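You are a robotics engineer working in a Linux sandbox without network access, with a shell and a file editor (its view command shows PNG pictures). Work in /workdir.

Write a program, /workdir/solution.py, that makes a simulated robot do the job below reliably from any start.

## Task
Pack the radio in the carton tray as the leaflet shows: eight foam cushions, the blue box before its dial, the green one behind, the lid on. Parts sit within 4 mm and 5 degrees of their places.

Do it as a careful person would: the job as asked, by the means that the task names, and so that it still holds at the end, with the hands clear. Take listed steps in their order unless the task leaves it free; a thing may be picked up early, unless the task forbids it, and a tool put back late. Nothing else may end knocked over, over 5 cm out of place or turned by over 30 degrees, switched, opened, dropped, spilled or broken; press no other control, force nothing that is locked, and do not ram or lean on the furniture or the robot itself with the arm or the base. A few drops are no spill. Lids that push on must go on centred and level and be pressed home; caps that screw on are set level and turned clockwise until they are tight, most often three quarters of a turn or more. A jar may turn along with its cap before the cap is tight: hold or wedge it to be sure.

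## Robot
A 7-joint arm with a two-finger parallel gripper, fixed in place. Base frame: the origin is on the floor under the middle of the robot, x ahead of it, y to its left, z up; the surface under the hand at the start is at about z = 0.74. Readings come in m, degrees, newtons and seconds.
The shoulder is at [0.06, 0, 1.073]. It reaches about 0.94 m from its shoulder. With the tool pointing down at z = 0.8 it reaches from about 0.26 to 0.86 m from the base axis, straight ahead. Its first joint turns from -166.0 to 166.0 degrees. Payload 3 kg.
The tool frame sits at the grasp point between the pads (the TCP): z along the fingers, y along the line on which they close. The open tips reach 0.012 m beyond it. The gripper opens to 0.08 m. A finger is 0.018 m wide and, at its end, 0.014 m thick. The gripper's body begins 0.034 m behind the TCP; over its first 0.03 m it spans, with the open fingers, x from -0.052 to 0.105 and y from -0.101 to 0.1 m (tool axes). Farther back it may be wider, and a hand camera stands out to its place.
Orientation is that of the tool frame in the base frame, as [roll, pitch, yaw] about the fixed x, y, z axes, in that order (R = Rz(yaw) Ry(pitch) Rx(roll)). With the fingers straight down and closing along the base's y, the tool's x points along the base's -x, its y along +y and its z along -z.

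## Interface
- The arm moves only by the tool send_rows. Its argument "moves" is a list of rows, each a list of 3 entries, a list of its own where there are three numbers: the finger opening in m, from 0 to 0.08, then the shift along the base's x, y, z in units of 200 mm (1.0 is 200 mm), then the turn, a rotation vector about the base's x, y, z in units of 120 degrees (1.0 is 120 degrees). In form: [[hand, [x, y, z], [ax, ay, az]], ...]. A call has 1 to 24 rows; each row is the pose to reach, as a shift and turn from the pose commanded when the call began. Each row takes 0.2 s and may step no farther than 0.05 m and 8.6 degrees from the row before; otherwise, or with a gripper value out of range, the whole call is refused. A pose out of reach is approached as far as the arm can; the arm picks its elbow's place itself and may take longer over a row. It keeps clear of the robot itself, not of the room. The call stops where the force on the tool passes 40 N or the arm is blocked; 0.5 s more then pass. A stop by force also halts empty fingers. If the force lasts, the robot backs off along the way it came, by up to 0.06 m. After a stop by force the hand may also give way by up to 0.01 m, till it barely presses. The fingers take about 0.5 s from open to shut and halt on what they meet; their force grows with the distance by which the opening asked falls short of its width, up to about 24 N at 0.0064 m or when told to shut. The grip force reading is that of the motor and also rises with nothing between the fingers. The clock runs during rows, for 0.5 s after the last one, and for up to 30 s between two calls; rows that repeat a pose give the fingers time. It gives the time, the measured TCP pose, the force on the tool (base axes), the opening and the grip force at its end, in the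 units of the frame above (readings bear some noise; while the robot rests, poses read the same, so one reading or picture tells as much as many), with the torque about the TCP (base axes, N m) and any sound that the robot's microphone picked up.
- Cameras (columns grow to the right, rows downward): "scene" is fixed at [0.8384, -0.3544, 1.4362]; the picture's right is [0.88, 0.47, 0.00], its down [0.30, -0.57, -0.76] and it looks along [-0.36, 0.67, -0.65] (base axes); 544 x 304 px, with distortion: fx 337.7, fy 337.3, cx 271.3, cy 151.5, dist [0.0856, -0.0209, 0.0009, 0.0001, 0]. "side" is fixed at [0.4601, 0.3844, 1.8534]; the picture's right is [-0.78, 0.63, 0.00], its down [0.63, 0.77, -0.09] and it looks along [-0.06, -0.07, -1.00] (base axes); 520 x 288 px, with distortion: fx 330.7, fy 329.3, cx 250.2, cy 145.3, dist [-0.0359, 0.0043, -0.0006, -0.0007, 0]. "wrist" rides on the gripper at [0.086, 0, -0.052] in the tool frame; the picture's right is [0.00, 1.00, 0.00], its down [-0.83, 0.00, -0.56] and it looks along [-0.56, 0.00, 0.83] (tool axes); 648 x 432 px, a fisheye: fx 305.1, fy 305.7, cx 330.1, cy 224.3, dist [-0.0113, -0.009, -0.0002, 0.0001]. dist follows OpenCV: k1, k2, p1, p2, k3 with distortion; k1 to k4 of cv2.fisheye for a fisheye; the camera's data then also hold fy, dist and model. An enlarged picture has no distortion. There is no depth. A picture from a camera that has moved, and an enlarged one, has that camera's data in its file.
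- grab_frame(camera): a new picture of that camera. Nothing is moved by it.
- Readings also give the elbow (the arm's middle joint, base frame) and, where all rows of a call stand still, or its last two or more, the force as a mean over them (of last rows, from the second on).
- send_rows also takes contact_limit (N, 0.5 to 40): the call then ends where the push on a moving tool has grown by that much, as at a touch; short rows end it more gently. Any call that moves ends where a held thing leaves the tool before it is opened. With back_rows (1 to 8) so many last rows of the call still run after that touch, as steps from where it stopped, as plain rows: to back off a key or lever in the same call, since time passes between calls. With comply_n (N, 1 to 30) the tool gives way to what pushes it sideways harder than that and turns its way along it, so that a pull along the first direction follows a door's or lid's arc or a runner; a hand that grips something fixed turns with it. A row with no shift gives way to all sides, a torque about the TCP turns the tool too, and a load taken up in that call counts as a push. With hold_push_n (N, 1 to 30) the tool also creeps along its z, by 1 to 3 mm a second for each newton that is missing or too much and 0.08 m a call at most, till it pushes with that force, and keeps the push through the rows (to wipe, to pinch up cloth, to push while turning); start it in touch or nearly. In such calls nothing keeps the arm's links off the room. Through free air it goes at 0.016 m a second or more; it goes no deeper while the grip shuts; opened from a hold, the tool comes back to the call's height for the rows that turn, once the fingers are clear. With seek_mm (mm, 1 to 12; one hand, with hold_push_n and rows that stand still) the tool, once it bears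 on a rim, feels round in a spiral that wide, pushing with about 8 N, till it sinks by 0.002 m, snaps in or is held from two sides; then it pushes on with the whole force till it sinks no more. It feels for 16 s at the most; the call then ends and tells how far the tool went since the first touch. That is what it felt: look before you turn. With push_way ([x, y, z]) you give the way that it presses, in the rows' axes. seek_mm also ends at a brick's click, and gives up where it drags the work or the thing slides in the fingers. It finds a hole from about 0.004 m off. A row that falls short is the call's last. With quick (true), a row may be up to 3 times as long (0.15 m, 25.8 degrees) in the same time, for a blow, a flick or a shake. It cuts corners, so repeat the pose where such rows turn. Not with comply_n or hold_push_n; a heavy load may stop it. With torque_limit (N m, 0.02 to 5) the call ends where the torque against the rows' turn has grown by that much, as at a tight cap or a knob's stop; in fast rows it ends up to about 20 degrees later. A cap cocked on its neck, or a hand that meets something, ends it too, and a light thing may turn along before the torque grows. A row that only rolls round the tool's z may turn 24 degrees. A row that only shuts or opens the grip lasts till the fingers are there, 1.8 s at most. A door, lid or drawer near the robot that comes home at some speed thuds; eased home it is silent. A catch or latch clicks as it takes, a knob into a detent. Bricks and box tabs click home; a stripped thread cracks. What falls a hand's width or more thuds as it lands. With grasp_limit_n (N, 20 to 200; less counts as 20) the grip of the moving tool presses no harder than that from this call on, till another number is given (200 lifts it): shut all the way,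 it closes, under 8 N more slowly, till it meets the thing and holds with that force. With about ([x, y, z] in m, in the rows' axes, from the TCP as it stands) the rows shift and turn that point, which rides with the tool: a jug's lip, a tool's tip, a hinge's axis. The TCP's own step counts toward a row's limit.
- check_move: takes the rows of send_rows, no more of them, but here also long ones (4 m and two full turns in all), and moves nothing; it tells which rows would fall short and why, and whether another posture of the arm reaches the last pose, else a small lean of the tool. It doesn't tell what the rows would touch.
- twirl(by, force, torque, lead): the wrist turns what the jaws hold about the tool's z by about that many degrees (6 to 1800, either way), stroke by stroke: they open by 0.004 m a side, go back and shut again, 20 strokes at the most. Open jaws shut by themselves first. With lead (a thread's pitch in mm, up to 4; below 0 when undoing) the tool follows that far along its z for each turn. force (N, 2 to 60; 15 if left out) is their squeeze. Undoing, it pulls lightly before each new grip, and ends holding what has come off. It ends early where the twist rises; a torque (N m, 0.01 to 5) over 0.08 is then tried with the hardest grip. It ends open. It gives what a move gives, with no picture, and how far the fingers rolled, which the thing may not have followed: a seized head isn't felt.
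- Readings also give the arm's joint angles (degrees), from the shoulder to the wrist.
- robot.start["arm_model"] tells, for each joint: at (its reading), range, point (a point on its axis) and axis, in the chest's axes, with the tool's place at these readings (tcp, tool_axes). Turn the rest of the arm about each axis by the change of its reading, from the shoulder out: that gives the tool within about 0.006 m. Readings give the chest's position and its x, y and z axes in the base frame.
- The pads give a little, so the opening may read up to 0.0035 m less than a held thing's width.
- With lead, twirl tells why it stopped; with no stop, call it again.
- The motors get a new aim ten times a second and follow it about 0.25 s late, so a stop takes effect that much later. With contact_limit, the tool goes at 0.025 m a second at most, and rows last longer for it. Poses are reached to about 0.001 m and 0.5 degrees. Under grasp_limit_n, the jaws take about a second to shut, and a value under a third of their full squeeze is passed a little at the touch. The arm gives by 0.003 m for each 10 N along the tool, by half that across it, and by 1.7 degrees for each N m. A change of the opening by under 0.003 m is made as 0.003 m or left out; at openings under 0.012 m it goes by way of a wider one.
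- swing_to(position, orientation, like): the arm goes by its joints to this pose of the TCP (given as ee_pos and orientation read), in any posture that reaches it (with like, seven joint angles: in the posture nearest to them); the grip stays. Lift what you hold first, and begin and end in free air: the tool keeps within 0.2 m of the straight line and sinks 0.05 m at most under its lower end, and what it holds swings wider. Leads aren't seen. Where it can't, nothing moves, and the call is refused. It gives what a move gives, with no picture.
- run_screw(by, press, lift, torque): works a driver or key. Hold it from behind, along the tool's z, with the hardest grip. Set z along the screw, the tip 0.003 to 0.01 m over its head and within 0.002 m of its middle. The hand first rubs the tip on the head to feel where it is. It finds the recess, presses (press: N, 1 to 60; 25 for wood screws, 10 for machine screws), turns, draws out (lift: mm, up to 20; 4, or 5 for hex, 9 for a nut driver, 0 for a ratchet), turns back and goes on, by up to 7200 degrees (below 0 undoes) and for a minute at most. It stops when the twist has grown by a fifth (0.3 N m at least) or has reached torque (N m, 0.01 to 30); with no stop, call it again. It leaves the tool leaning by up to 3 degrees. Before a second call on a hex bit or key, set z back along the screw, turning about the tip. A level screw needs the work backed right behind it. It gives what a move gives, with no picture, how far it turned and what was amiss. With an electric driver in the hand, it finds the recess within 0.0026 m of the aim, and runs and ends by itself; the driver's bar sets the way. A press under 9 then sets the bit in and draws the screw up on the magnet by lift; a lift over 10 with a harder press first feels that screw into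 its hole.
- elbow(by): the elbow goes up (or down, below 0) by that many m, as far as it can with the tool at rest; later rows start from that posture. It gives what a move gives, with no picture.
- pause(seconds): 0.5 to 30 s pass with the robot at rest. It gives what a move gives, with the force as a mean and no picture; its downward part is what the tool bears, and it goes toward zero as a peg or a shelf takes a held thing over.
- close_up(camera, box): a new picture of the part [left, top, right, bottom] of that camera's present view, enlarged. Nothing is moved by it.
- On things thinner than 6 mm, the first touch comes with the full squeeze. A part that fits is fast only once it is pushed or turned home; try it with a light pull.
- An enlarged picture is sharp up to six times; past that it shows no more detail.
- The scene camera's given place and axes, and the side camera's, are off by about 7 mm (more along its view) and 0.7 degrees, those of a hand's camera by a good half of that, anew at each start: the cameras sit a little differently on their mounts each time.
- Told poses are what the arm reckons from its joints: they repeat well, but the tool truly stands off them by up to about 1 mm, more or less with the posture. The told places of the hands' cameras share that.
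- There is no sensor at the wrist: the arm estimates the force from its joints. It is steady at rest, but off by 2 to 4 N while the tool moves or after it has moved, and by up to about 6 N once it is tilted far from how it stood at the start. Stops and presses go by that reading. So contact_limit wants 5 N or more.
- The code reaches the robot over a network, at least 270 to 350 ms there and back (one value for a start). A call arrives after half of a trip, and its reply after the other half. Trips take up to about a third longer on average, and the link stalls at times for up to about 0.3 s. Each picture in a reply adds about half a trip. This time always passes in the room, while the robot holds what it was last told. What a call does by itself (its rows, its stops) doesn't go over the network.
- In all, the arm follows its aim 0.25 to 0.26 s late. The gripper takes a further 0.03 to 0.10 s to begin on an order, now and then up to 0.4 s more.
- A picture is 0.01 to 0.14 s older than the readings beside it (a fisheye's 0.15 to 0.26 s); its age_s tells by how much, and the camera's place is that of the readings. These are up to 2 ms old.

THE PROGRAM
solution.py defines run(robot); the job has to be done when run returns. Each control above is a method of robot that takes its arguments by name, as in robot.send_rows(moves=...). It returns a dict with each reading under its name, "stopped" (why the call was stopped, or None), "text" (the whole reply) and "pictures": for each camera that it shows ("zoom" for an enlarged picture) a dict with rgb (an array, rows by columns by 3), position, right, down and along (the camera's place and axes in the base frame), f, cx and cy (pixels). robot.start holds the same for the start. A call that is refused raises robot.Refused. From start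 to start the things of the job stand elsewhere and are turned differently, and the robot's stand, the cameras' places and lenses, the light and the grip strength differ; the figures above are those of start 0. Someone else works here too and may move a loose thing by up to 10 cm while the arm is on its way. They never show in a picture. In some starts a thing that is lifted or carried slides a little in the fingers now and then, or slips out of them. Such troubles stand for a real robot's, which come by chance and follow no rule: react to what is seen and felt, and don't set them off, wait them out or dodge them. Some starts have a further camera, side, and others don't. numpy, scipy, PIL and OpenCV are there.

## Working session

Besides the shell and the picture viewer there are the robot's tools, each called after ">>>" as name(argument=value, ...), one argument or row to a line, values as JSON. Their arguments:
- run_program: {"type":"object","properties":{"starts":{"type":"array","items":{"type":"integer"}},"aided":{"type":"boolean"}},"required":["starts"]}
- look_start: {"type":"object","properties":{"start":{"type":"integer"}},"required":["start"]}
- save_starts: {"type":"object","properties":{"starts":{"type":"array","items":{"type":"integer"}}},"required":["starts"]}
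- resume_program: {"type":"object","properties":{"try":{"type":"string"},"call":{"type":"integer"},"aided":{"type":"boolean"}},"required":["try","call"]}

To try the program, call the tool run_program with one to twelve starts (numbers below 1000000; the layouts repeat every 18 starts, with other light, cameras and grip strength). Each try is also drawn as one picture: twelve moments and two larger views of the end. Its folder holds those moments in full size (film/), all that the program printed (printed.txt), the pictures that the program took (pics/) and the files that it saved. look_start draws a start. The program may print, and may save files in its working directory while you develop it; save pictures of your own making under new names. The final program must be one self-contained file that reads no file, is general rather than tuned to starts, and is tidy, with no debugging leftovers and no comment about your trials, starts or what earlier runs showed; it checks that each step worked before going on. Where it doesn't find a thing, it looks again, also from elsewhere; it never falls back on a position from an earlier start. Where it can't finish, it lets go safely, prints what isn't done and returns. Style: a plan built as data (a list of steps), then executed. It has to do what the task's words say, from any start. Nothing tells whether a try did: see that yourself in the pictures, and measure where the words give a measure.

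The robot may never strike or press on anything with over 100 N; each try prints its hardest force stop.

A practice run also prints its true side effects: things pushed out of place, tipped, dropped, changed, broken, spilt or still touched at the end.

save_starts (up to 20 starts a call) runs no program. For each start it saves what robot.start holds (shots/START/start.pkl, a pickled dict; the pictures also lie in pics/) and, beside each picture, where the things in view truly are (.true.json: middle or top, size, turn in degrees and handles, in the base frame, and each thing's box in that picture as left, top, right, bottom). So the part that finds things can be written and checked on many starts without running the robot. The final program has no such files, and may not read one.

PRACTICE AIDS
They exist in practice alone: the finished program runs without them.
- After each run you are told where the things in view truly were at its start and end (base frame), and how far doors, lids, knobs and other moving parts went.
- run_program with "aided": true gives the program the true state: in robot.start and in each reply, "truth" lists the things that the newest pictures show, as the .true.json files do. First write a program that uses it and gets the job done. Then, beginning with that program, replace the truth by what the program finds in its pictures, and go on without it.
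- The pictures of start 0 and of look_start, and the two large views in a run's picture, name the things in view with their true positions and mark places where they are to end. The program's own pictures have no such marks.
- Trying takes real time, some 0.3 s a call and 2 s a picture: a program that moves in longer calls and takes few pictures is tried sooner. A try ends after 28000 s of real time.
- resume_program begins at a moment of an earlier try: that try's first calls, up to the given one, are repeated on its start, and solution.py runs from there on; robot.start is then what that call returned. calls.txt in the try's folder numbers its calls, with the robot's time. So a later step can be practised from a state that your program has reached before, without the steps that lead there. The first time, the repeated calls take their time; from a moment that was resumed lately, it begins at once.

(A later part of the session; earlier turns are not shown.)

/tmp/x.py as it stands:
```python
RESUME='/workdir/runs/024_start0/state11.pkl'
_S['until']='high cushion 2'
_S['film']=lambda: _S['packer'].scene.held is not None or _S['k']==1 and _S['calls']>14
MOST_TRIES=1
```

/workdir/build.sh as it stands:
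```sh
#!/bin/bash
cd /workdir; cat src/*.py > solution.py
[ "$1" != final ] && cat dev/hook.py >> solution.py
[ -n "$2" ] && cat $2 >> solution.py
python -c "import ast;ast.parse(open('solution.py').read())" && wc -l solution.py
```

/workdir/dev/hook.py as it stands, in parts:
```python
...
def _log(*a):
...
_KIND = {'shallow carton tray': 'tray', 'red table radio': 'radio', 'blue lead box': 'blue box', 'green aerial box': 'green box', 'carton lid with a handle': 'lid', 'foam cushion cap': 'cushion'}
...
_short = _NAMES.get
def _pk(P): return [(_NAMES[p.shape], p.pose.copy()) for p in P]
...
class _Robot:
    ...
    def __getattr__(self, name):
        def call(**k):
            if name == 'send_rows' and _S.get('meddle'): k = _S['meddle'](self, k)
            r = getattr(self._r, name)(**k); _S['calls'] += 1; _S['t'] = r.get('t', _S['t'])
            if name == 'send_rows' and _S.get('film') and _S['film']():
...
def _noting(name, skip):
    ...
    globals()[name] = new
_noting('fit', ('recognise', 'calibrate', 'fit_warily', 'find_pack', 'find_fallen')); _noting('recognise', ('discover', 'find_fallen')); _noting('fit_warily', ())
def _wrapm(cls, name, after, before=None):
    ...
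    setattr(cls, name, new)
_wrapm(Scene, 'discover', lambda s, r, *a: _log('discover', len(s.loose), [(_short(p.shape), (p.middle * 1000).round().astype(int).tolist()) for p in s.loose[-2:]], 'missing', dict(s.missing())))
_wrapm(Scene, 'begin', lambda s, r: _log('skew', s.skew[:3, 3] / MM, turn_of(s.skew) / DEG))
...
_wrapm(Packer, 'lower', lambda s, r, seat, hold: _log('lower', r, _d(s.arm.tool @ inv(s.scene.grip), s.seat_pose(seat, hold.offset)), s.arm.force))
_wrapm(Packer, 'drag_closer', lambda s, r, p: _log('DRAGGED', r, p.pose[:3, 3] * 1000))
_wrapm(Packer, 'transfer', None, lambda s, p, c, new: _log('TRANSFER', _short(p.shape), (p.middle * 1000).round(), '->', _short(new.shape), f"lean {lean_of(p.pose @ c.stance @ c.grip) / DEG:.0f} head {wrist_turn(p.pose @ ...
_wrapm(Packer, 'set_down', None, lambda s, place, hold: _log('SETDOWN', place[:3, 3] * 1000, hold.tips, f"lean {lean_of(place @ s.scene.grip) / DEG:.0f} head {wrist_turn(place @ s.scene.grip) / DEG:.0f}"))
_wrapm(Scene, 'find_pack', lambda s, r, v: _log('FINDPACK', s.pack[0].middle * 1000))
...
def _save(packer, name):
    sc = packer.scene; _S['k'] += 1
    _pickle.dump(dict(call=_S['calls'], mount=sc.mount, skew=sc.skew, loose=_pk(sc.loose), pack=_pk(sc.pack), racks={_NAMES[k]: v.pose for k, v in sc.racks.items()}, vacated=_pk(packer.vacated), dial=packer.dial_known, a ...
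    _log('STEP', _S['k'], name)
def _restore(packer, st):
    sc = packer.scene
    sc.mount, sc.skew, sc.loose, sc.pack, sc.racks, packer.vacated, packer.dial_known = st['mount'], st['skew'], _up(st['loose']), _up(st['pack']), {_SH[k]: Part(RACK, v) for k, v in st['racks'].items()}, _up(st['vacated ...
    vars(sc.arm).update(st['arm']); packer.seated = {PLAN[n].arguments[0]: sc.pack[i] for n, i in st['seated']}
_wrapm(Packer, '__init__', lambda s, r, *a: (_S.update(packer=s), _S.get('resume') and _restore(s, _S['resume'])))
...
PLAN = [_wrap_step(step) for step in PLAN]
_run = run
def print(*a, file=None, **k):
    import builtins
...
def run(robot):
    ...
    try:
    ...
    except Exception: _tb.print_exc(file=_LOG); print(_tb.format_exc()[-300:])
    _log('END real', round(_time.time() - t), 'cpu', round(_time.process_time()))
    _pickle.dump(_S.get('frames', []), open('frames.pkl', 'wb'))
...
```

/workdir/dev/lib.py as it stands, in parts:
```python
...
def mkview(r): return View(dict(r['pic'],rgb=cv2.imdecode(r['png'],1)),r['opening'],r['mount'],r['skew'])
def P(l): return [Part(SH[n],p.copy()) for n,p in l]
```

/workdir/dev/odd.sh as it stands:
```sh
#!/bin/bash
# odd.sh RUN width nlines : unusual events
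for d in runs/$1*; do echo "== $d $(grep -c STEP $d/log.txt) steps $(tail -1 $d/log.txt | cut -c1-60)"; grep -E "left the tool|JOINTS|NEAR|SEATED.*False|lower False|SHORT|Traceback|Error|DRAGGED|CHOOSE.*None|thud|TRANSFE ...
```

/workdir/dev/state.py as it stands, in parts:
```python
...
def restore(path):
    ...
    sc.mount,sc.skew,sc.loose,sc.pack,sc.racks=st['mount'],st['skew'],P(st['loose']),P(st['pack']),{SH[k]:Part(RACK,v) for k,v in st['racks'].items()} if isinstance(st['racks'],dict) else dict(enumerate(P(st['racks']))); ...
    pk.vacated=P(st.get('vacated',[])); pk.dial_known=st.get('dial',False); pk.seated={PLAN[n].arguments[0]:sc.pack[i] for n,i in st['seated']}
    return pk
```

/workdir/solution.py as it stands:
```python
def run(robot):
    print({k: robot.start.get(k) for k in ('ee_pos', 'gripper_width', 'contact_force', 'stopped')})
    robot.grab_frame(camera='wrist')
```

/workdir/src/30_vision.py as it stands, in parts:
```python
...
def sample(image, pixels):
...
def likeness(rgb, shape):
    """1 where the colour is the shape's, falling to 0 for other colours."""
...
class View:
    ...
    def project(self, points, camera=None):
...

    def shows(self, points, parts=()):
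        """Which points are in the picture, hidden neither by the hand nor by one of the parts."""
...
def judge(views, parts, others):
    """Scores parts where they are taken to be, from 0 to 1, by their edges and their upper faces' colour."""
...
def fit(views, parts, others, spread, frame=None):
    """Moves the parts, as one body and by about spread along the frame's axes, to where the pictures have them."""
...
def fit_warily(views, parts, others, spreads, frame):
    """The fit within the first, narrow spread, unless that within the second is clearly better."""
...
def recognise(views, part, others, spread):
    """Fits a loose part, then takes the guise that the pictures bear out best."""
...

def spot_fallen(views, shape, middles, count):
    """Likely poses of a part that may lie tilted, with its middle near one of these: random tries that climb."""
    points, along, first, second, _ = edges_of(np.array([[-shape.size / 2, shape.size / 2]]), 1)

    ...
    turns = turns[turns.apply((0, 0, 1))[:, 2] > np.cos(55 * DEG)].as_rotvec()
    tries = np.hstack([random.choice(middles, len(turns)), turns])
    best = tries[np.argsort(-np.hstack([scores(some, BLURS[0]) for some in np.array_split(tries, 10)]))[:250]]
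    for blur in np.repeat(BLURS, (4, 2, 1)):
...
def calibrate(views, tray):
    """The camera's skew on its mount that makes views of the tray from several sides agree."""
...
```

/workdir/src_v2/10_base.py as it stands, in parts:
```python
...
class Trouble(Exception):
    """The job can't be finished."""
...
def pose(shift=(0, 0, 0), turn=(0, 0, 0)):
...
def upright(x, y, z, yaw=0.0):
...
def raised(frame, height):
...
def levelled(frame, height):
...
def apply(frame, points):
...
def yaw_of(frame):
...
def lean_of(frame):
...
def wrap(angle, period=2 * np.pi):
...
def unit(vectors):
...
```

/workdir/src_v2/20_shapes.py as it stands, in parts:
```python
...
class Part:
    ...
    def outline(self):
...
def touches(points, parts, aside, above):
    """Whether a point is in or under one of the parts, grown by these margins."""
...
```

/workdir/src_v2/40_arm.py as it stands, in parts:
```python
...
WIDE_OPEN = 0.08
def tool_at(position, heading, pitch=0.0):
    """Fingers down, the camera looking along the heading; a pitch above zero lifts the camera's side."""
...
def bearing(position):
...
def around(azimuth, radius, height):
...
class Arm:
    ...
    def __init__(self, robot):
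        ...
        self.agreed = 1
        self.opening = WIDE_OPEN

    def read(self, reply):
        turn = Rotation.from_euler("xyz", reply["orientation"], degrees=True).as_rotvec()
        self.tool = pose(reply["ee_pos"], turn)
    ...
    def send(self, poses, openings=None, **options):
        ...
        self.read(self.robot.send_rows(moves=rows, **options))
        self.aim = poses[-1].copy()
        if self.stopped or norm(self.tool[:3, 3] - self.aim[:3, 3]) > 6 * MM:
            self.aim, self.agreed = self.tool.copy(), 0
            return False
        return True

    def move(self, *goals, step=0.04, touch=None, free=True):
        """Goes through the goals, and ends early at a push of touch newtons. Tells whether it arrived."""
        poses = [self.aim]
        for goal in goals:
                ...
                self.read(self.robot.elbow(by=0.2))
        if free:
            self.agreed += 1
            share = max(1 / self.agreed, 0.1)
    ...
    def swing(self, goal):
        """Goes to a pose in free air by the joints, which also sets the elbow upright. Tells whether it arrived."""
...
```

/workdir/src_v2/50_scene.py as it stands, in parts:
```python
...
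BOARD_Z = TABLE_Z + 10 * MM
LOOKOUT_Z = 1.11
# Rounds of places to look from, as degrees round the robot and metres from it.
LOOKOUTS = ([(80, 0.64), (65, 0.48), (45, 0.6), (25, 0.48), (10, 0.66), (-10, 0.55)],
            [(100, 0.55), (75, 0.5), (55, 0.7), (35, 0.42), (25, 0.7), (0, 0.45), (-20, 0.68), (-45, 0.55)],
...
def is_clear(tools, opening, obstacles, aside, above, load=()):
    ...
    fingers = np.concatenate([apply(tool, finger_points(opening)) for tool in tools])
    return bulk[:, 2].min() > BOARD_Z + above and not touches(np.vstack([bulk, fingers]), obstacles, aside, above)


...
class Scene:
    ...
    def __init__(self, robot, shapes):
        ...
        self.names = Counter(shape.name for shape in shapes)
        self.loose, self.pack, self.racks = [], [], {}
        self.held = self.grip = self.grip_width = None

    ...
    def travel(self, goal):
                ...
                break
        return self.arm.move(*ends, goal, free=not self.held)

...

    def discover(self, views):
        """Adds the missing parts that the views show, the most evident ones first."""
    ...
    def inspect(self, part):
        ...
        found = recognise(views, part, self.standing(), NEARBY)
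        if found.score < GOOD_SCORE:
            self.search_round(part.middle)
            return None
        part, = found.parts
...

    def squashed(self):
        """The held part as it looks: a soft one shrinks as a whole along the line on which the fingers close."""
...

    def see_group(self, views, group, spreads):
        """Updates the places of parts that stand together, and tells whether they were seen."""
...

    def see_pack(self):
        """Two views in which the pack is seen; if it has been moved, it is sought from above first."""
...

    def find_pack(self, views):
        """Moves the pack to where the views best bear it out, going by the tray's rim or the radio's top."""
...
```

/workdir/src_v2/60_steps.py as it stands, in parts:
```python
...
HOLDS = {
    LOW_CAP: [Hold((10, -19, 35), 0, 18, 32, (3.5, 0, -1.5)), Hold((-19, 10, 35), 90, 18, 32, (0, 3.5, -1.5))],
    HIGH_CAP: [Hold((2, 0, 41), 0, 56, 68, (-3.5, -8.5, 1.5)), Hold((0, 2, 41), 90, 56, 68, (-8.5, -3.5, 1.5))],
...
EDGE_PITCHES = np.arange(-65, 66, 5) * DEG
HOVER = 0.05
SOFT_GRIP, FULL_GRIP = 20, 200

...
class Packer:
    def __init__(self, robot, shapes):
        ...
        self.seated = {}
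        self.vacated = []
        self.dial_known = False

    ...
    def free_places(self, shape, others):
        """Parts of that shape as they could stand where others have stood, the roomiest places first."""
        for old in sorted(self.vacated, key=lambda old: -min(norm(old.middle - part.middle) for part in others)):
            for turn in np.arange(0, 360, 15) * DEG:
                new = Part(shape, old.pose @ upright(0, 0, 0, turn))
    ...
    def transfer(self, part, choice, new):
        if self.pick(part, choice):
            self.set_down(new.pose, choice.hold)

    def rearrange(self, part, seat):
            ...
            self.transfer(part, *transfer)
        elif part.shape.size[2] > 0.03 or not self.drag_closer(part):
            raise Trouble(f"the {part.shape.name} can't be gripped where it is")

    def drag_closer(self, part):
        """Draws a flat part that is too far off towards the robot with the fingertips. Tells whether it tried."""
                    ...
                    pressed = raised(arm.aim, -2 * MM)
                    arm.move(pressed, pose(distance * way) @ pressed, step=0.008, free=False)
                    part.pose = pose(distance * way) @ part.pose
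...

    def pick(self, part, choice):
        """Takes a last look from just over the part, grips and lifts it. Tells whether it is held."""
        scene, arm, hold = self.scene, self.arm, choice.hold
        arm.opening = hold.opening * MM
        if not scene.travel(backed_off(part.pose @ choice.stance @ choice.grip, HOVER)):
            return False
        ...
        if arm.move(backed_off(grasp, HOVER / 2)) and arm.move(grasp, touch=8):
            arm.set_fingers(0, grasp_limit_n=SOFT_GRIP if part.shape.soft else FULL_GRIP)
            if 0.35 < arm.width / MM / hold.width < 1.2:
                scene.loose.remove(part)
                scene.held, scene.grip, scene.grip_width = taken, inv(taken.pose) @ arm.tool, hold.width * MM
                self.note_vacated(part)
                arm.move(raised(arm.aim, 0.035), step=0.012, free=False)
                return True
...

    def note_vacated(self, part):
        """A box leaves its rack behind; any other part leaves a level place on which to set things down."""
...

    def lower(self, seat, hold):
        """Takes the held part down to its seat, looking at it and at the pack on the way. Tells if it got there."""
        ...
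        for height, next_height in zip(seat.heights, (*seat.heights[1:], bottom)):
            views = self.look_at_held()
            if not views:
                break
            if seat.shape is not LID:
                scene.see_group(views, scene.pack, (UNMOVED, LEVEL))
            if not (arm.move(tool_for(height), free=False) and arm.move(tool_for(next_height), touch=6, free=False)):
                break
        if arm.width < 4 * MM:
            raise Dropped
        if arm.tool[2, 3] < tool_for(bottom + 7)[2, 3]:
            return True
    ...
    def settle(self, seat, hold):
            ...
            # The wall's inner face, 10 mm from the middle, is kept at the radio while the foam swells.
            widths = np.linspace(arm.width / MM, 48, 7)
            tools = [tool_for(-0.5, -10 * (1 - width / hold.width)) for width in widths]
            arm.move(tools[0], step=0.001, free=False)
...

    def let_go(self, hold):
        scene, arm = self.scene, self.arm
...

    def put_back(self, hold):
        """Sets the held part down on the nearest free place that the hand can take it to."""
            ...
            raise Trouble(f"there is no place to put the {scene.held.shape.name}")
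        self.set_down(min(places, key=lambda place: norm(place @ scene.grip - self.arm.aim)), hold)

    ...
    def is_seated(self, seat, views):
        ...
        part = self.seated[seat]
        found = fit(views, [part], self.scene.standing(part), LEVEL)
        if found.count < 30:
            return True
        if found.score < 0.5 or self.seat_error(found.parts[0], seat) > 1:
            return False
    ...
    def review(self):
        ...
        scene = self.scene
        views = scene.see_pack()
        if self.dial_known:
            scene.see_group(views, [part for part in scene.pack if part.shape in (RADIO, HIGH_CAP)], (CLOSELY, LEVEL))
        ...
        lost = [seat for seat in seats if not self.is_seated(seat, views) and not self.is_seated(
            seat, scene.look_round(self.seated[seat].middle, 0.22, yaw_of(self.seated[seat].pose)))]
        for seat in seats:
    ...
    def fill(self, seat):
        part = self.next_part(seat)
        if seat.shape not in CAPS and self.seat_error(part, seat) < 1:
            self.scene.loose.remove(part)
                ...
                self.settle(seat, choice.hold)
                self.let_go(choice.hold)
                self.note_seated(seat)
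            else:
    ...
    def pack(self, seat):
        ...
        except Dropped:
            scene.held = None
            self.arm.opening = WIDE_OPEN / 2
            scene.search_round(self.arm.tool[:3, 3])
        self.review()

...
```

View /workdir/v/a.png

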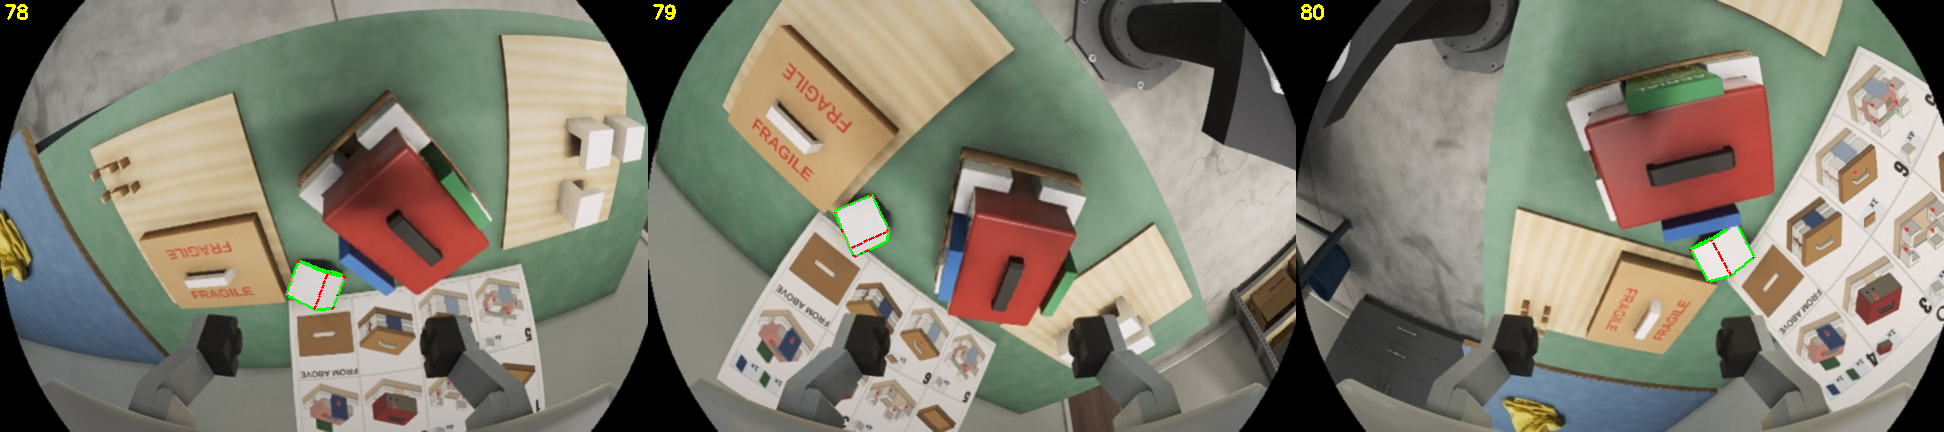

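```bash
cd /workdir && cat > /tmp/edit.py <<'E'
def sub(path, pairs):
    s=open(path).read()
    for a,b in pairs:
        assert s.count(a)==1,(path,s.count(a),a[:70])
        s=s.replace(a,b)
    open(path,'w').write(s)
def between(path, start, end, new):
    s=open(path).read(); assert s.count(start)==1,(start,s.count(start)); i=s.index(start); j=s.index(end,i+1)
    open(path,'w').write(s[:i]+new+s[j:])
E
cat > /tmp/e1.py <<'E'
exec(open('/tmp/edit.py').read())
V,A,S,T='src/30_vision.py','src/40_arm.py','src/50_scene.py','src/60_steps.py'
sub(V,[('''def spot_fallen(views, shape, middles, count):
    """Likely poses of a part that may lie tilted, with its middle near one of these: random tries that climb."""
''','''def likely_middles(views, shape, others, random):
    """Points over the table, and their odds of being the middle of a blob of the shape's colour in the views."""
    count = (300, 1000)
    heights = TABLE_Z + shape.size.min() / 2 + random.exponential(0.03, count)
    middles = np.dstack([*random.uniform(-0.35, 0.35, (2, *count)), heights])
    middles[..., :2] += random.choice([view.ahead(TABLE_Z) for view in views], count)
    odds, sightings = np.ones(count), np.zeros(count)
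    for view in views:
        colour = likeness(view.rgb, shape)
        blobs = cv2.GaussianBlur(colour, None, 5) - cv2.GaussianBlur(colour, None, norm(shape.size) * view.focus[0])
        shown = view.shows(middles.reshape(-1, 3), others).reshape(count)
        odds[shown] *= 0.1 + 5 * sample(blobs, view.project(middles))[shown].clip(min=0)
        sightings += shown
    odds = (odds * (sightings > 1) + 1e-9).ravel()
    return middles.reshape(-1, 3), odds / odds.sum()


def spot_fallen(views, shape, others, count):
    """Likely poses of a part that may lie tilted: random tries, the best of which climb to where they fit."""
'''),
('''    tries = np.hstack([random.choice(middles, len(turns)), turns])
''','''    middles, odds = likely_middles(views, shape, others, random)
    tries = np.hstack([random.choice(middles, len(turns), p=odds), turns])
'''),
('''    def shows(self, points''','''    def ahead(self, level):
        """The x and y at which the camera's axis meets that level."""
        eye, along = self.camera[:3, 3], self.camera[:3, 2]
        return eye[:2] + along[:2] * (level - eye[2]) / along[2]

    def shows(self, points'''),
])
sub(A,[('''        self.opening = WIDE_OPEN

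''','''        self.opening = WIDE_OPEN
        self.loaded = False

'''),
('''        self.aim = poses[-1].copy()
        if self.stopped or norm(self.tool[:3, 3] - self.aim[:3, 3]) > 6 * MM:
            self.aim, self.agreed = self.tool.copy(), 0
            return False
        return True

    def move(self, *goals, step=0.04, touch=None, free=True):''','''        self.aim = poses[-1].copy()
        arrived = not self.stopped and norm(self.tool[:3, 3] - self.aim[:3, 3]) < 6 * MM
        if not arrived:
            self.aim, self.agreed = self.tool.copy(), 0
        if self.loaded and (self.width < 4 * MM or "left the tool" in str(self.stopped)):
            raise Dropped
        return arrived

    def move(self, *goals, step=0.04, touch=None):'''),
('''        if free:
''','''        if not self.loaded and not touch:
'''),
])
sub(S,[('''        return self.arm.move(*ends, goal, free=not self.held)''','''        return self.arm.move(*ends, goal)'''),
('''        self.loose, self.pack, self.racks = [], [], {}
''','''        self.loose, self.pack, self.first_places, self.racks = [], [], [], {}
'''),
])
between(S,'    def discover(self','    def squashed(','''    def missing_shapes(self):
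        return [shape for shape in SHAPES if shape.name in self.missing()]

    def adopt(self, fits, views):
        """Adds the fitted parts, the most evident first. With a calibrated camera, all views have to bear them out."""
        for found in sorted(fits, key=evidence, reverse=True):
            part, = found.parts
            if found.score > 0.5 and part.shape.name in self.missing() and not collides(part, self.standing()):
                found = fit(views, [part], self.standing(), NEARBY) if self.pack else found
                if found.score > 0.5 and part.middle[2] > TABLE_Z:
                    self.loose += found.parts

    def discover(self, views):
        """Adds the missing parts that the views show: those that stand level, and then any that lie tilted."""
        self.adopt([recognise([view], Part(shape, place), self.standing(), ROUGHLY)
                    for view, shape in itertools.product(views, self.missing_shapes())
                    for place in spot(view, shape, 8 if shape in CAPS else 3)
                    if not collides(Part(shape, place), self.standing())], views)
        if self.pack and len(views) > 1:
            self.adopt([recognise(views, Part(shape, place), self.standing(), NEARBY)
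                        for shape in self.missing_shapes() for place in spot_fallen(views, shape, self.standing(), 3)],
                       views)

    def survey(self):
        """Looks over the table, each time from other places, until no part is missing."""
        for lookouts in LOOKOUTS:
            if not self.missing():
                return
            tools = [tool_at(around(azimuth * DEG, radius, LOOKOUT_Z), azimuth * DEG, 12 * DEG)
                     for azimuth, radius in lookouts]
            if norm(tools[-1] - self.arm.aim) < norm(tools[0] - self.arm.aim):
                tools.reverse()
            self.arm.move(raised(self.arm.aim, LOOKOUT_Z - self.arm.aim[2, 3]))
            self.discover([view for tool in tools if self.arm.swing(tool) for view in self.look()])

    def search_round(self, place):
        """Looks for the missing parts near a place where one was last known to be, and then all over the table."""
        headings = bearing(place) + np.add.outer([-60, 0, 60], [0, 30, -30]) * DEG
        self.discover([view for choices in headings for view in self.look_at((*place[:2], BOARD_Z), 0.38, choices)])
        self.survey()

    def inspect(self, part):
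        """Looks closely at a loose part, across its corners, and returns it as it is seen, or None if it is gone."""
        views = self.look_round(part.middle, 0.12 + norm(part.shape.size), yaw_of(part.pose) + 45 * DEG)
        self.loose.remove(part)
        found = recognise(views, part, self.standing(), NEARBY)
        if found.score < GOOD_SCORE:
            self.search_round(part.middle)
            return None
        part, = found.parts
        if lean_of(part.pose) < 2 * DEG:
            part, = fit(views, [Part(part.shape, levelled(part.pose, part.pose[2, 3]))], self.standing(), CLOSELY).parts
        self.loose.append(part)
        return part

    def locate(self, name, order=lambda part: 0):
        """The first loose part of that name in the given order, freshly seen, or None if it had to be sought anew."""
        if all(part.shape.name != name for part in self.loose):
            self.survey()
        known = [part for part in self.loose if part.shape.name == name]
        if not known:
            raise Trouble(f"no {name} is to be seen")
        return self.inspect(min(known, key=order))

    def begin(self):
        """Finds the parts, and by the tray how the camera sits on the hand."""
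        tray = self.locate(TRAY.name)
        if not tray:
            return
        views = [view for turn, distance, pitch in STATIONS
                 for view in self.look_at(tray.middle, distance, [bearing(tray.middle) + turn * DEG], [pitch])]
        skew = calibrate(views, tray)
        if skew is None:
            return
        self.skew = skew
        if tray := self.inspect(tray):
            self.loose.remove(tray)
            self.pack = [Part(TRAY, levelled(tray.pose, TABLE_Z))]
            self.first_places = [Part(part.shape, levelled(part.pose, BOARD_Z)) for part in self.loose]

    def take(self, part, taken, width):
        """Notes that the fingers hold the part, which counts as taken from now on, where it is that wide."""
        self.loose.remove(part)
        self.held, self.grip, self.grip_width = taken, inv(taken.pose) @ self.arm.tool, width
        self.arm.loaded = True
        if part.shape in BOXES:
            self.racks.setdefault(part.shape, Part(RACK, raised(part.pose, -2 * MM)))

    def let_go(self):
        """Opens the fingers just enough, lifts the hand and returns the part as it was left."""
        arm = self.arm
        arm.loaded = False
        arm.set_fingers(min(self.grip_width + 13 * MM, WIDE_OPEN))
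        part, self.held = Part(self.held.shape, arm.tool @ inv(self.grip)), None
        arm.move(raised(arm.aim, HOVER), step=0.02)
        return part

''')
sub(S,[('''LOOKOUT_Z = 1.11
''','''LOOKOUT_Z = 1.11
HOVER = 0.05
'''),
('''    def see_group(self, views, group, spreads):''','''    def see_group(self, views, group, spreads, least=GOOD_SCORE):'''),
('''        if found.score < GOOD_SCORE:
            return False
        for part in group:''','''        if found.score < least or found.count < 80:
            return False
        for part in group:'''),
('''    return bulk[:, 2].min() > BOARD_Z + above and not touches(np.vstack([bulk, fingers]), obstacles, aside, above)
''','''    return (bulk[:, 2].min() > BOARD_Z + above and fingers[:, 2].min() > TABLE_Z - 2 * MM
            and not touches(np.vstack([bulk, fingers]), obstacles, aside, above))
'''),
])
between(S,'    def see_pack(self','    def find_pack(','''    def see_pack(self, pitch):
        """Two views in which the pack is seen; if it isn't where it was, it is sought from above first."""
        for distance, least in ((0.36, GOOD_SCORE), (0.42, GOOD_SCORE), (None, 0.3)):
            yaw = yaw_of(self.pack[0].pose)
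            middle = np.mean([part.middle for part in self.pack], axis=0)
            views = self.look_round(middle, 0.28, yaw + 45 * DEG, (pitch, -20, 0, -30))
            if self.see_group(views, self.pack, (CLOSELY, ROUGHLY), least):
                return views
            if distance:
                self.find_pack(self.look_round(middle, distance, yaw, (10, 0, -10)))
        raise Trouble("the pack isn't to be seen")

''')
s=open(T).read()
s=s.replace(', free=False','')
open(T,'w').write(s)
sub(T,[('''Hold((10, -19, 35), 0, 18, 32, (3.5, 0, -1.5)), Hold((-19, 10, 35), 90''','''Hold((10, -19, 38), 0, 18, 32, (3.5, 0, -1.5)), Hold((-19, 10, 38), 90'''),
('''HOVER = 0.05
SOFT_GRIP, FULL_GRIP''','''LIGHT_GRIP, FULL_GRIP'''),
('''        self.vacated = []
''',''),
('''        for old in sorted(self.vacated, key=lambda old: -min(norm(old.middle - part.middle) for part in others)):
''','''        places = [old for old in self.scene.first_places if old.shape in (RADIO, LID, *CAPS)]
        for old in sorted(places, key=lambda old: -min(norm(old.middle - part.middle) for part in others)):
'''),
('''self.set_down(new.pose, choice.hold)''','''self.set_down(new.pose)'''),
('''        elif part.shape.size[2] > 0.03 or not self.drag_closer(part):
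            raise Trouble(f"the {part.shape.name} can't be gripped where it is")
''','''        else:
            self.shove(part, seat.shape)
'''),
('''        arm.opening = hold.opening * MM
        if not scene.travel(backed_off''','''        arm.opening = hold.opening * MM
        if not scene.travel(backed_off'''),
('''grasp_limit_n=SOFT_GRIP if part.shape.soft else FULL_GRIP)''','''grasp_limit_n=LIGHT_GRIP if part.shape in BOXES + LYING else FULL_GRIP)'''),
('''                scene.loose.remove(part)
                scene.held, scene.grip, scene.grip_width = taken, inv(taken.pose) @ arm.tool, hold.width * MM
                self.note_vacated(part)
''','''                scene.take(part, taken, hold.width * MM)
'''),
('''            views = self.look_at_held()
            if not views:
                break
            if seat.shape is not LID:
                scene.see_group(views, scene.pack, (UNMOVED, LEVEL))
''','''            views = scene.look()
            if not (scene.see_held(views)
                    and (seat.shape is LID or scene.see_group(views, scene.pack, (UNMOVED, LEVEL)))):
                break
'''),
('''        if arm.width < 4 * MM:
            raise Dropped
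        if arm.tool''','''        if arm.tool'''),
('''            widths = np.linspace(arm.width / MM, 48, 7)
''','''            widths = np.linspace(arm.width / MM, 48, 7)
'''),
('''        self.set_down(min(places, key=lambda place: norm(place @ scene.grip - self.arm.aim)), hold)''','''        self.set_down(min(places, key=lambda place: norm(place @ scene.grip - self.arm.aim)))'''),
('''        found = fit(views, [part], self.scene.standing(part), LEVEL)
        if found.count < 30:
            return True
        if found.score < 0.5 or''','''        others = self.scene.standing(part)
        if judge(views, [part], others).count < 60:
            return True
        found = fit_warily(views, [part], others, (CLOSELY, LEVEL), part.pose)
        if found.score < 0.45 or'''),
('''        views = scene.see_pack()
''','''        views = scene.see_pack(pitch=-30 if scene.pack[-1].shape is LID else -10)
'''),
('''0.22, yaw_of(self.seated[seat].pose)))]''','''0.22, yaw_of(self.seated[seat].pose), (-30, -15, 0)))]'''),
('''        if seat.shape not in CAPS and self.seat_error(part, seat) < 1:''','''        if not part:
            return
        if self.seat_error(part, seat) < 0.8:'''),
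('''                self.let_go(choice.hold)
''','''                self.scene.let_go()
'''),
('''            scene.held = None
            self.arm.opening = WIDE_OPEN / 2
            scene.search_round(self.arm.tool[:3, 3])
''','''            scene.search_round(scene.let_go().middle)
'''),
('''            self.arm.move(raised(self.arm.aim, BOARD_Z + 10 * MM - self.arm.aim[2, 3]), touch=6)
            self.arm.set_fingers(min(self.scene.grip_width + 12 * MM, WIDE_OPEN))
''','''            self.arm.loaded = False
            self.arm.move(raised(self.arm.aim, BOARD_Z + 10 * MM - self.arm.aim[2, 3]), touch=6)
            self.scene.let_go()
'''),
])
between(T,'    def note_vacated(','    def lower(','')
between(T,'    def let_go(','    def put_back(','''    def set_down(self, place):
        scene, arm = self.scene, self.arm
        scene.travel(raised(place @ scene.grip, HOVER))
        scene.see_held(scene.look())
        arm.move(raised(place @ scene.grip, HOVER / 2))
        arm.move(raised(place @ scene.grip, TABLE_Z - BOARD_Z - 2 * MM), touch=6)
        scene.loose.append(scene.let_go())

''')
between(T,'    def drag_closer(','    def pick(','''    def shoves(self, part, shape, others):
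        """The ways over free table in which to shove the part so that the hand can take it, the shortest first."""
        def depth(point):
            return min(cv2.pointPolygonTest(area, point[:2], True), 0)

        area = np.vstack([old.outline for old in self.scene.first_places])
        area = cv2.convexHull(area[:, :2].astype(np.float32))
        headings = sorted(np.arange(-180, 180, 15) * DEG, key=abs) + bearing(part.middle) + np.pi
        for distance, heading in itertools.product((0.04, 0.07, 0.1, 0.14), headings):
            shift = apply(upright(0, 0, 0, heading), (distance, 0, 0))
            new = Part(part.shape, pose(shift) @ levelled(part.pose, BOARD_Z))
            if (depth(part.middle + shift) >= depth(part.middle)
                    and not any(touches(part.outline + share * shift, others, 4 * MM, 0) for share in (0.5, 1))
                    and next(self.transfers(new, shape, others), None)):
                yield shift

    def shove(self, part, shape):
        """Draws a part that can't be gripped into the open with the fingertips. A tipped cushion rolls over."""
        scene, arm = self.scene, self.arm
        others = scene.obstacles(part)
        for shift in self.shoves(part, shape, others):
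            inset = min((part.shape.size[:2] / 2 - 15 * MM) / (abs(unit(shift) @ part.pose[:3, :2]) + 1e-6))
            spot_xy = part.middle + unit(shift) * (inset if part.shape in LYING else -12 * MM)
            near = norm(part.outline[:, :2] - spot_xy[:2], axis=1) < 0.045
            top = np.r_[spot_xy[:2], part.outline[near, 2].max(initial=part.middle[2])]
            for pitch, turn in itertools.product(np.arange(0, -31, -10) * DEG, np.array([0, 45, -45, 90, -90]) * DEG):
                tool = grip_pose(Hold(top / MM, 0, 0, 0), bearing(top) + turn, pitch)
                ends = [raised(tool, -15 * MM), raised(pose(shift) @ tool, -15 * MM), raised(tool, 0.03)]
                if all(map(reachable, ends)) and is_clear(moved_up(ends), 0, others, 2 * MM, 0):
                    arm.opening = 0
                    if scene.travel(raised(tool, 0.02)):
                        arm.move(ends[0], touch=6)
                        pressed = raised(arm.aim, -2 * MM)
                        arm.move(pressed, pose(shift) @ pressed, touch=15)
                        part.pose = pose(shift) @ part.pose
                    arm.move(raised(arm.aim, 0.03))
                    arm.opening = WIDE_OPEN / 2
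                    return
        raise Trouble(f"the {part.shape.name} can't be gripped where it is")

''')
E
python /tmp/e1.py && grep -n "def rearrange" -A12 src/60_steps.py | head -3; grep -n "def settle" -A22 src/60_steps.py
```

```text
119:    def rearrange(self, part, seat):
120-        """Gets a part that can't go to the seat from where it is, or as it lies, into a better place."""
121-        others = self.scene.obstacles(part)
211:    def settle(self, seat, hold):
212-        """Brings the lowered part home and eases the grip."""
213-        scene, arm = self.scene, self.arm
214-
215-        def tool_for(along, across):
216-            tool = self.seat_pose(seat, (across, along, 0) if hold.heading else (along, across, 0)) @ scene.grip
217-            return raised(tool, arm.aim[2, 3] - tool[2, 3])
218-
219-        if seat.shape is LOW_CAP:
220-            arm.move(tool_for(-2, -2), step=0.002)
221-        elif seat.shape is HIGH_CAP:
222-            # The wall's inner face, 10 mm from the middle, is kept at the radio while the foam swells.
223-            widths = np.linspace(arm.width / MM, 48, 7)
224-            tools = [tool_for(-0.5, -10 * (1 - width / hold.width)) for width in widths]
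225-            arm.move(tools[0], step=0.001)
226-            arm.send(np.repeat(tools[1:], 4, axis=0), np.repeat(widths[1:] * MM, 4))
227-            arm.move(tool_for(2.5, -1.4), step=0.001)
228-            arm.send([arm.aim] * 12, np.repeat([52, 56, 62], 4) * MM)
229-            arm.move(tool_for(2.5, 3.8), tool_for(2.5, 0), step=0.001)
230-        elif seat.shape in BOXES:
231-            arm.send([arm.aim] * 5, [(hold.width + 2) * MM] * 5)
232-
233-    def set_down(self, place):
```

```bash
cd /workdir && cat > /tmp/e2.py <<'E'
exec(open('/tmp/edit.py').read())
V,A,S,T='src/30_vision.py','src/40_arm.py','src/50_scene.py','src/60_steps.py'
between(T,'    def shoves(','    def pick(','''    def shoves(self, part, others):
        """Shifts over free table after which the hand could take the part: short ones, towards the robot first."""
        def depth(point):
            return min(cv2.pointPolygonTest(area, point[:2], True), 0)

        area = cv2.convexHull(np.vstack([old.outline[:, :2] for old in self.scene.first_places]).astype(np.float32))
        headings = bearing(part.middle) + np.pi + np.array(sorted(range(-180, 180, 15), key=abs)) * DEG
        for distance, heading in itertools.product((0.04, 0.07, 0.1, 0.14), headings):
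            shift = apply(upright(0, 0, 0, heading), (distance, 0, 0))
            new = Part(part.shape, upright(*(part.middle + shift)[:2], BOARD_Z, yaw_of(part.pose)))
            if (depth(new.middle) >= depth(part.middle)
                    and not any(touches(part.outline + share * shift, others, 4 * MM, 0) for share in (0.5, 1))
                    and any(ways_to_take(new, new.shape, others))):
                yield shift

    def shove(self, part):
        """Draws a part that can't be gripped into the open with the fingertips. A tipped cushion rolls over."""
        scene, arm, others = self.scene, self.arm, self.scene.obstacles(part)
        top = part.outline[part.outline[:, 2] > part.outline[:, 2].max() - 3 * MM].mean(axis=0)
        tools = sorted((grip_pose(Hold(top / MM, 0, 0, 0), turn * DEG, pitch * DEG)
                        for turn in range(0, 360, 15) for pitch in range(-45, 46, 15)), key=lambda tool: awkwardness([tool]))
        for shift in self.shoves(part, others):
            for tool in tools:
                path = [raised(tool, 0.03), raised(tool, -4 * MM), raised(pose(shift) @ tool, -4 * MM)]
                if all(map(reachable, path)) and is_clear(path, 0, others, 3 * MM, 0):
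                    arm.opening = 0
                    if scene.travel(path[0]):
                        arm.move(raised(tool, -10 * MM), touch=6)
                        pressed = raised(arm.aim, -2 * MM)
                        arm.move(pressed, pose(shift) @ pressed, touch=20)
                        part.pose = pose(shift) @ part.pose
                    arm.move(raised(arm.aim, HOVER))
                    arm.opening = WIDE_OPEN / 2
                    return
        raise Trouble(f"the {part.shape.name} can't be gripped where it is")

''')
sub(T,[('self.shove(part, seat.shape)','self.shove(part)')])
sub(S,[('self.grip_width + 13 * MM','self.grip_width + 12 * MM')])
H='dev/hook.py'
s=open(H).read()
s=s.replace("vacated=_pk(packer.vacated)","vacated=_pk(sc.first_places)").replace("sc.racks, packer.vacated, packer","sc.racks, sc.first_places, packer")
s=s.replace("_wrapm(Packer, 'drag_closer', lambda s, r, p: _log('DRAGGED', r, p.pose[:3, 3] * 1000))","_wrapm(Packer, 'shove', lambda s, r, p: _log('DRAGGED to', p.middle * 1000, f'lean {lean_of(s.arm.aim) / DEG:.0f}'), lambda s, p: _log('DRAGGED from', _short(p.shape), p.middle * 1000, f'tilt {lean_of(p.pose) / DEG:.0f}'))")
s=s.replace("lambda s, place, hold: _log('SETDOWN', place[:3, 3] * 1000, hold.tips,","lambda s, place: _log('SETDOWN', place[:3, 3] * 1000,")
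s=s.replace("_noting('fit', ('recognise', 'calibrate', 'fit_warily', 'find_pack', 'find_fallen'))","_noting('fit', ('recognise', 'calibrate', 'fit_warily', 'find_pack'))")
s=s.replace("vars(sc.arm).update(st['arm']);","vars(sc.arm).update(st['arm']); sc.first_places = sc.first_places + [Part(p.shape, levelled(p.pose, BOARD_Z)) for p in sc.loose if len(sc.first_places) < 12];")
s=s.replace("(p.middle * 1000).round().astype(int).tolist()) for p in s.loose[-2:]]","(p.middle * 1000).round().astype(int).tolist(), round(lean_of(p.pose) / DEG)) for p in s.loose[-2:]]")
open(H,'w').write(s)
s=open('dev/state.py').read().replace("pk.vacated=P(st.get('vacated',[]))","sc.first_places=P(st.get('vacated',[]))")
open('dev/state.py','w').write(s)
E
python /tmp/e2.py && ./build.sh && cat > dev/t11.py <<'E'
from lib import *
def test(V, shape, others, truth):
    t=time.time(); Ps=spot_fallen(V, shape, others, 3); print(NAME[shape], f'{time.time()-t:.1f}s'); F=[]
    for p in Ps:
        f=recognise(V, Part(shape,p), others, NEARBY); q=f.parts[0]; F.append(f)
        print('  ',NAME[q.shape], q.middle*1000, f'lean {lean_of(q.pose)/DEG:.0f} {f.score:.2f}/{f.count}', 'err %.1f'%(min(norm(q.middle-x) for x in truth)*1000))
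    return max(F,key=evidence)
if __name__=='__main__':
    R=views('024_start0')
    for ns in ([78,79,80],range(81,87),range(87,95)):
        V=[mkview(R[n]) for n in ns]; oth=P(R[78]['standing'])
        tr=[np.array(x['centre']) for n in ns for x in R[n]['truth']]
        f=test(V,HIGH_CAP,oth,tr)
    V=[mkview(R[n]) for n in [78,79,80]]
    for sh in (LID,BLUE_BOX,GREEN_BOX,RADIO):
        test(V,sh,[p for p in oth if p.shape is not sh],tr)
E
python dev/t11.py
```

```text
1454 solution.py
high 8.9s
   high [691.16 377.51 765.08] lean 54 0.70/398 err 0.5
   high [691.15 377.54 764.95] lean 56 0.70/400 err 0.6
   high [518.67 646.03 782.87] lean 41 0.37/416 err 191.4
high 13.3s
   high [689.63 377.44 766.23] lean 55 0.62/549 err 1.9
   high [689.6  377.43 766.31] lean 54 0.62/553 err 2.0
   high [689.63 377.45 766.19] lean 55 0.62/549 err 1.9
high 16.3s
   high [691.68 378.17 764.46] lean 55 0.65/571 err 1.5
   high [691.7  378.19 764.66] lean 55 0.65/592 err 1.4
   high [677.11 365.   770.25] lean 49 0.22/620 err 19.1
lid 8.2s
   lid [758.7  224.56 761.09] lean 0 0.70/585 err 12.0
   lid [758.69 224.56 761.1 ] lean 0 0.70/585 err 12.0
   lid [758.7  224.57 761.09] lean 0 0.70/585 err 12.0
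blue 9.0s
   blue [934.01 -53.09 737.84] lean 63 0.00/196 err 313.1
   blue [930.   -37.23 745.56] lean 60 0.00/178 err 299.0
   blue [954.09  32.85 765.02] lean 60 0.20/218 err 274.7
green 8.2s
   green [949.78  32.69 766.42] lean 61 0.00/218 err 271.7
   green [934.19  41.27 778.  ] lean 67 0.00/218 err 254.6
   green [411.34 627.97 763.92] lean 44 0.00/220 err 84.4
radio 9.7s
   radio [497.62 380.99 806.62] lean 0 0.85/346 err 8.5
   radio [495.21 380.68 807.42] lean 4 0.77/362 err 8.2
   radio [497.61 380.98 806.62] lean 0 0.85/346 err 8.5
```

```bash
cd /workdir && python - <<'E'
s=open('dev/hook.py').read()
s=s.replace("""            if name == 'send_rows' and _S.get('meddle'): k = _S['meddle'](self, k)
            r = getattr(self._r, name)(**k); _S['calls'] += 1;""","""            row = name == 'send_rows' and _S.get('meddle') and _S['meddle'](k)
            if row:
                w = min(_S['packer'].scene.grip_width + 0.012, 0.08); rows = [list(x) for x in k['moves'][:row + 1]]
                for x in rows[-2:]: x[0] = w
                self._r.send_rows(moves=rows); _S['calls'] += 1; k = dict(moves=[[w, [0, 0, 0], [0, 0, 0]]] * 2)
            r = getattr(self._r, name)(**k); _S['calls'] += 1
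            if row: r['stopped'] = 'MEDDLE the held thing left the tool'
            pass;""")
s=s.replace("""    _log('END real'""","""    try: _score(robot)
    except Exception: _tb.print_exc(file=_LOG)
    _log('END real'""")
s=s.replace("_run = run\n","""def _score(robot):
    T = {}
    for cam in ('scene', 'wrist'):
        for x in robot.grab_frame(camera=cam).get('truth') or []: T[x['name'], tuple(np.round(x['centre'], 3))] = x
    T = list(T.values()); tray = [x for x in T if 'tray' in x['name']]
    if not tray: return
    tray = tray[0]; F = inv(upright(*tray['centre'][:2], 0, tray['yaw'] * DEG)); out = {}
    for x in T:
        n = _KIND.get(x['name']); c = apply(F, x['centre']) / MM
        if n in (None, 'tray'): continue
        if n == 'cushion': n = 'low' if c[2] < 800 else 'high'
        g = {'low': (71, 46, 771.7), 'high': (71, 46, 842), 'radio': (0, 0, 815), 'blue box': (0, 65, 803.7), 'green box': (0, 65, 803.7), 'lid': (0, 0, 872)}[n]
        out.setdefault(n[:5], []).append(f"{norm(abs(c) - g):.1f}" + ('' if n == 'high' else f"/{abs(wrap(x['yaw'] - tray['yaw'], 90)):.0f}") + (f"T{x['tilt']}" if abs(wrap(x['tilt'], 90)) > 1 else ''))
    _log('SCORE', *[k + ' ' + ','.join(v) for k, v in out.items()])
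def _dropper(chance, seed=0):
    st = dict(held=None, steps=set())
    def meddle(k):
        sc = _S['packer'].scene
        if 'rng' not in st: st['rng'] = np.random.default_rng(int(abs(sc.arm.tool[:3, 3]).sum() * 1e5) + seed)
        if sc.held is None or not sc.arm.loaded: return 0
        if sc.held is not st['held']:
            st.update(held=sc.held, n=0, go=_S['step'] not in st['steps'] and st['rng'].random() < chance.get(_S['step'].split()[0], 0), when=st['rng'].choice([2, 2, 2, 2, 3])); st['steps'].add(_S['step'])
        st['n'] += 1
        if st['go'] and st['n'] == st['when']: return int(st['rng'].integers(1, max(len(k['moves']), 2)))
    return meddle
_run = run
""")
open('dev/hook.py','w').write(s)
s=open('dev/odd.sh').read().replace('MEDDLE"','MEDDLE|SCORE"')
open('dev/odd.sh','w').write(s)
E
echo "_S['meddle']=_dropper(dict(low=0.3,radio=0.2,blue=0.4,green=0.4,high=0.2,lid=0.3))" > /tmp/x.py; ./build.sh dev /tmp/x.py
```

```text
1488 solution.py
```

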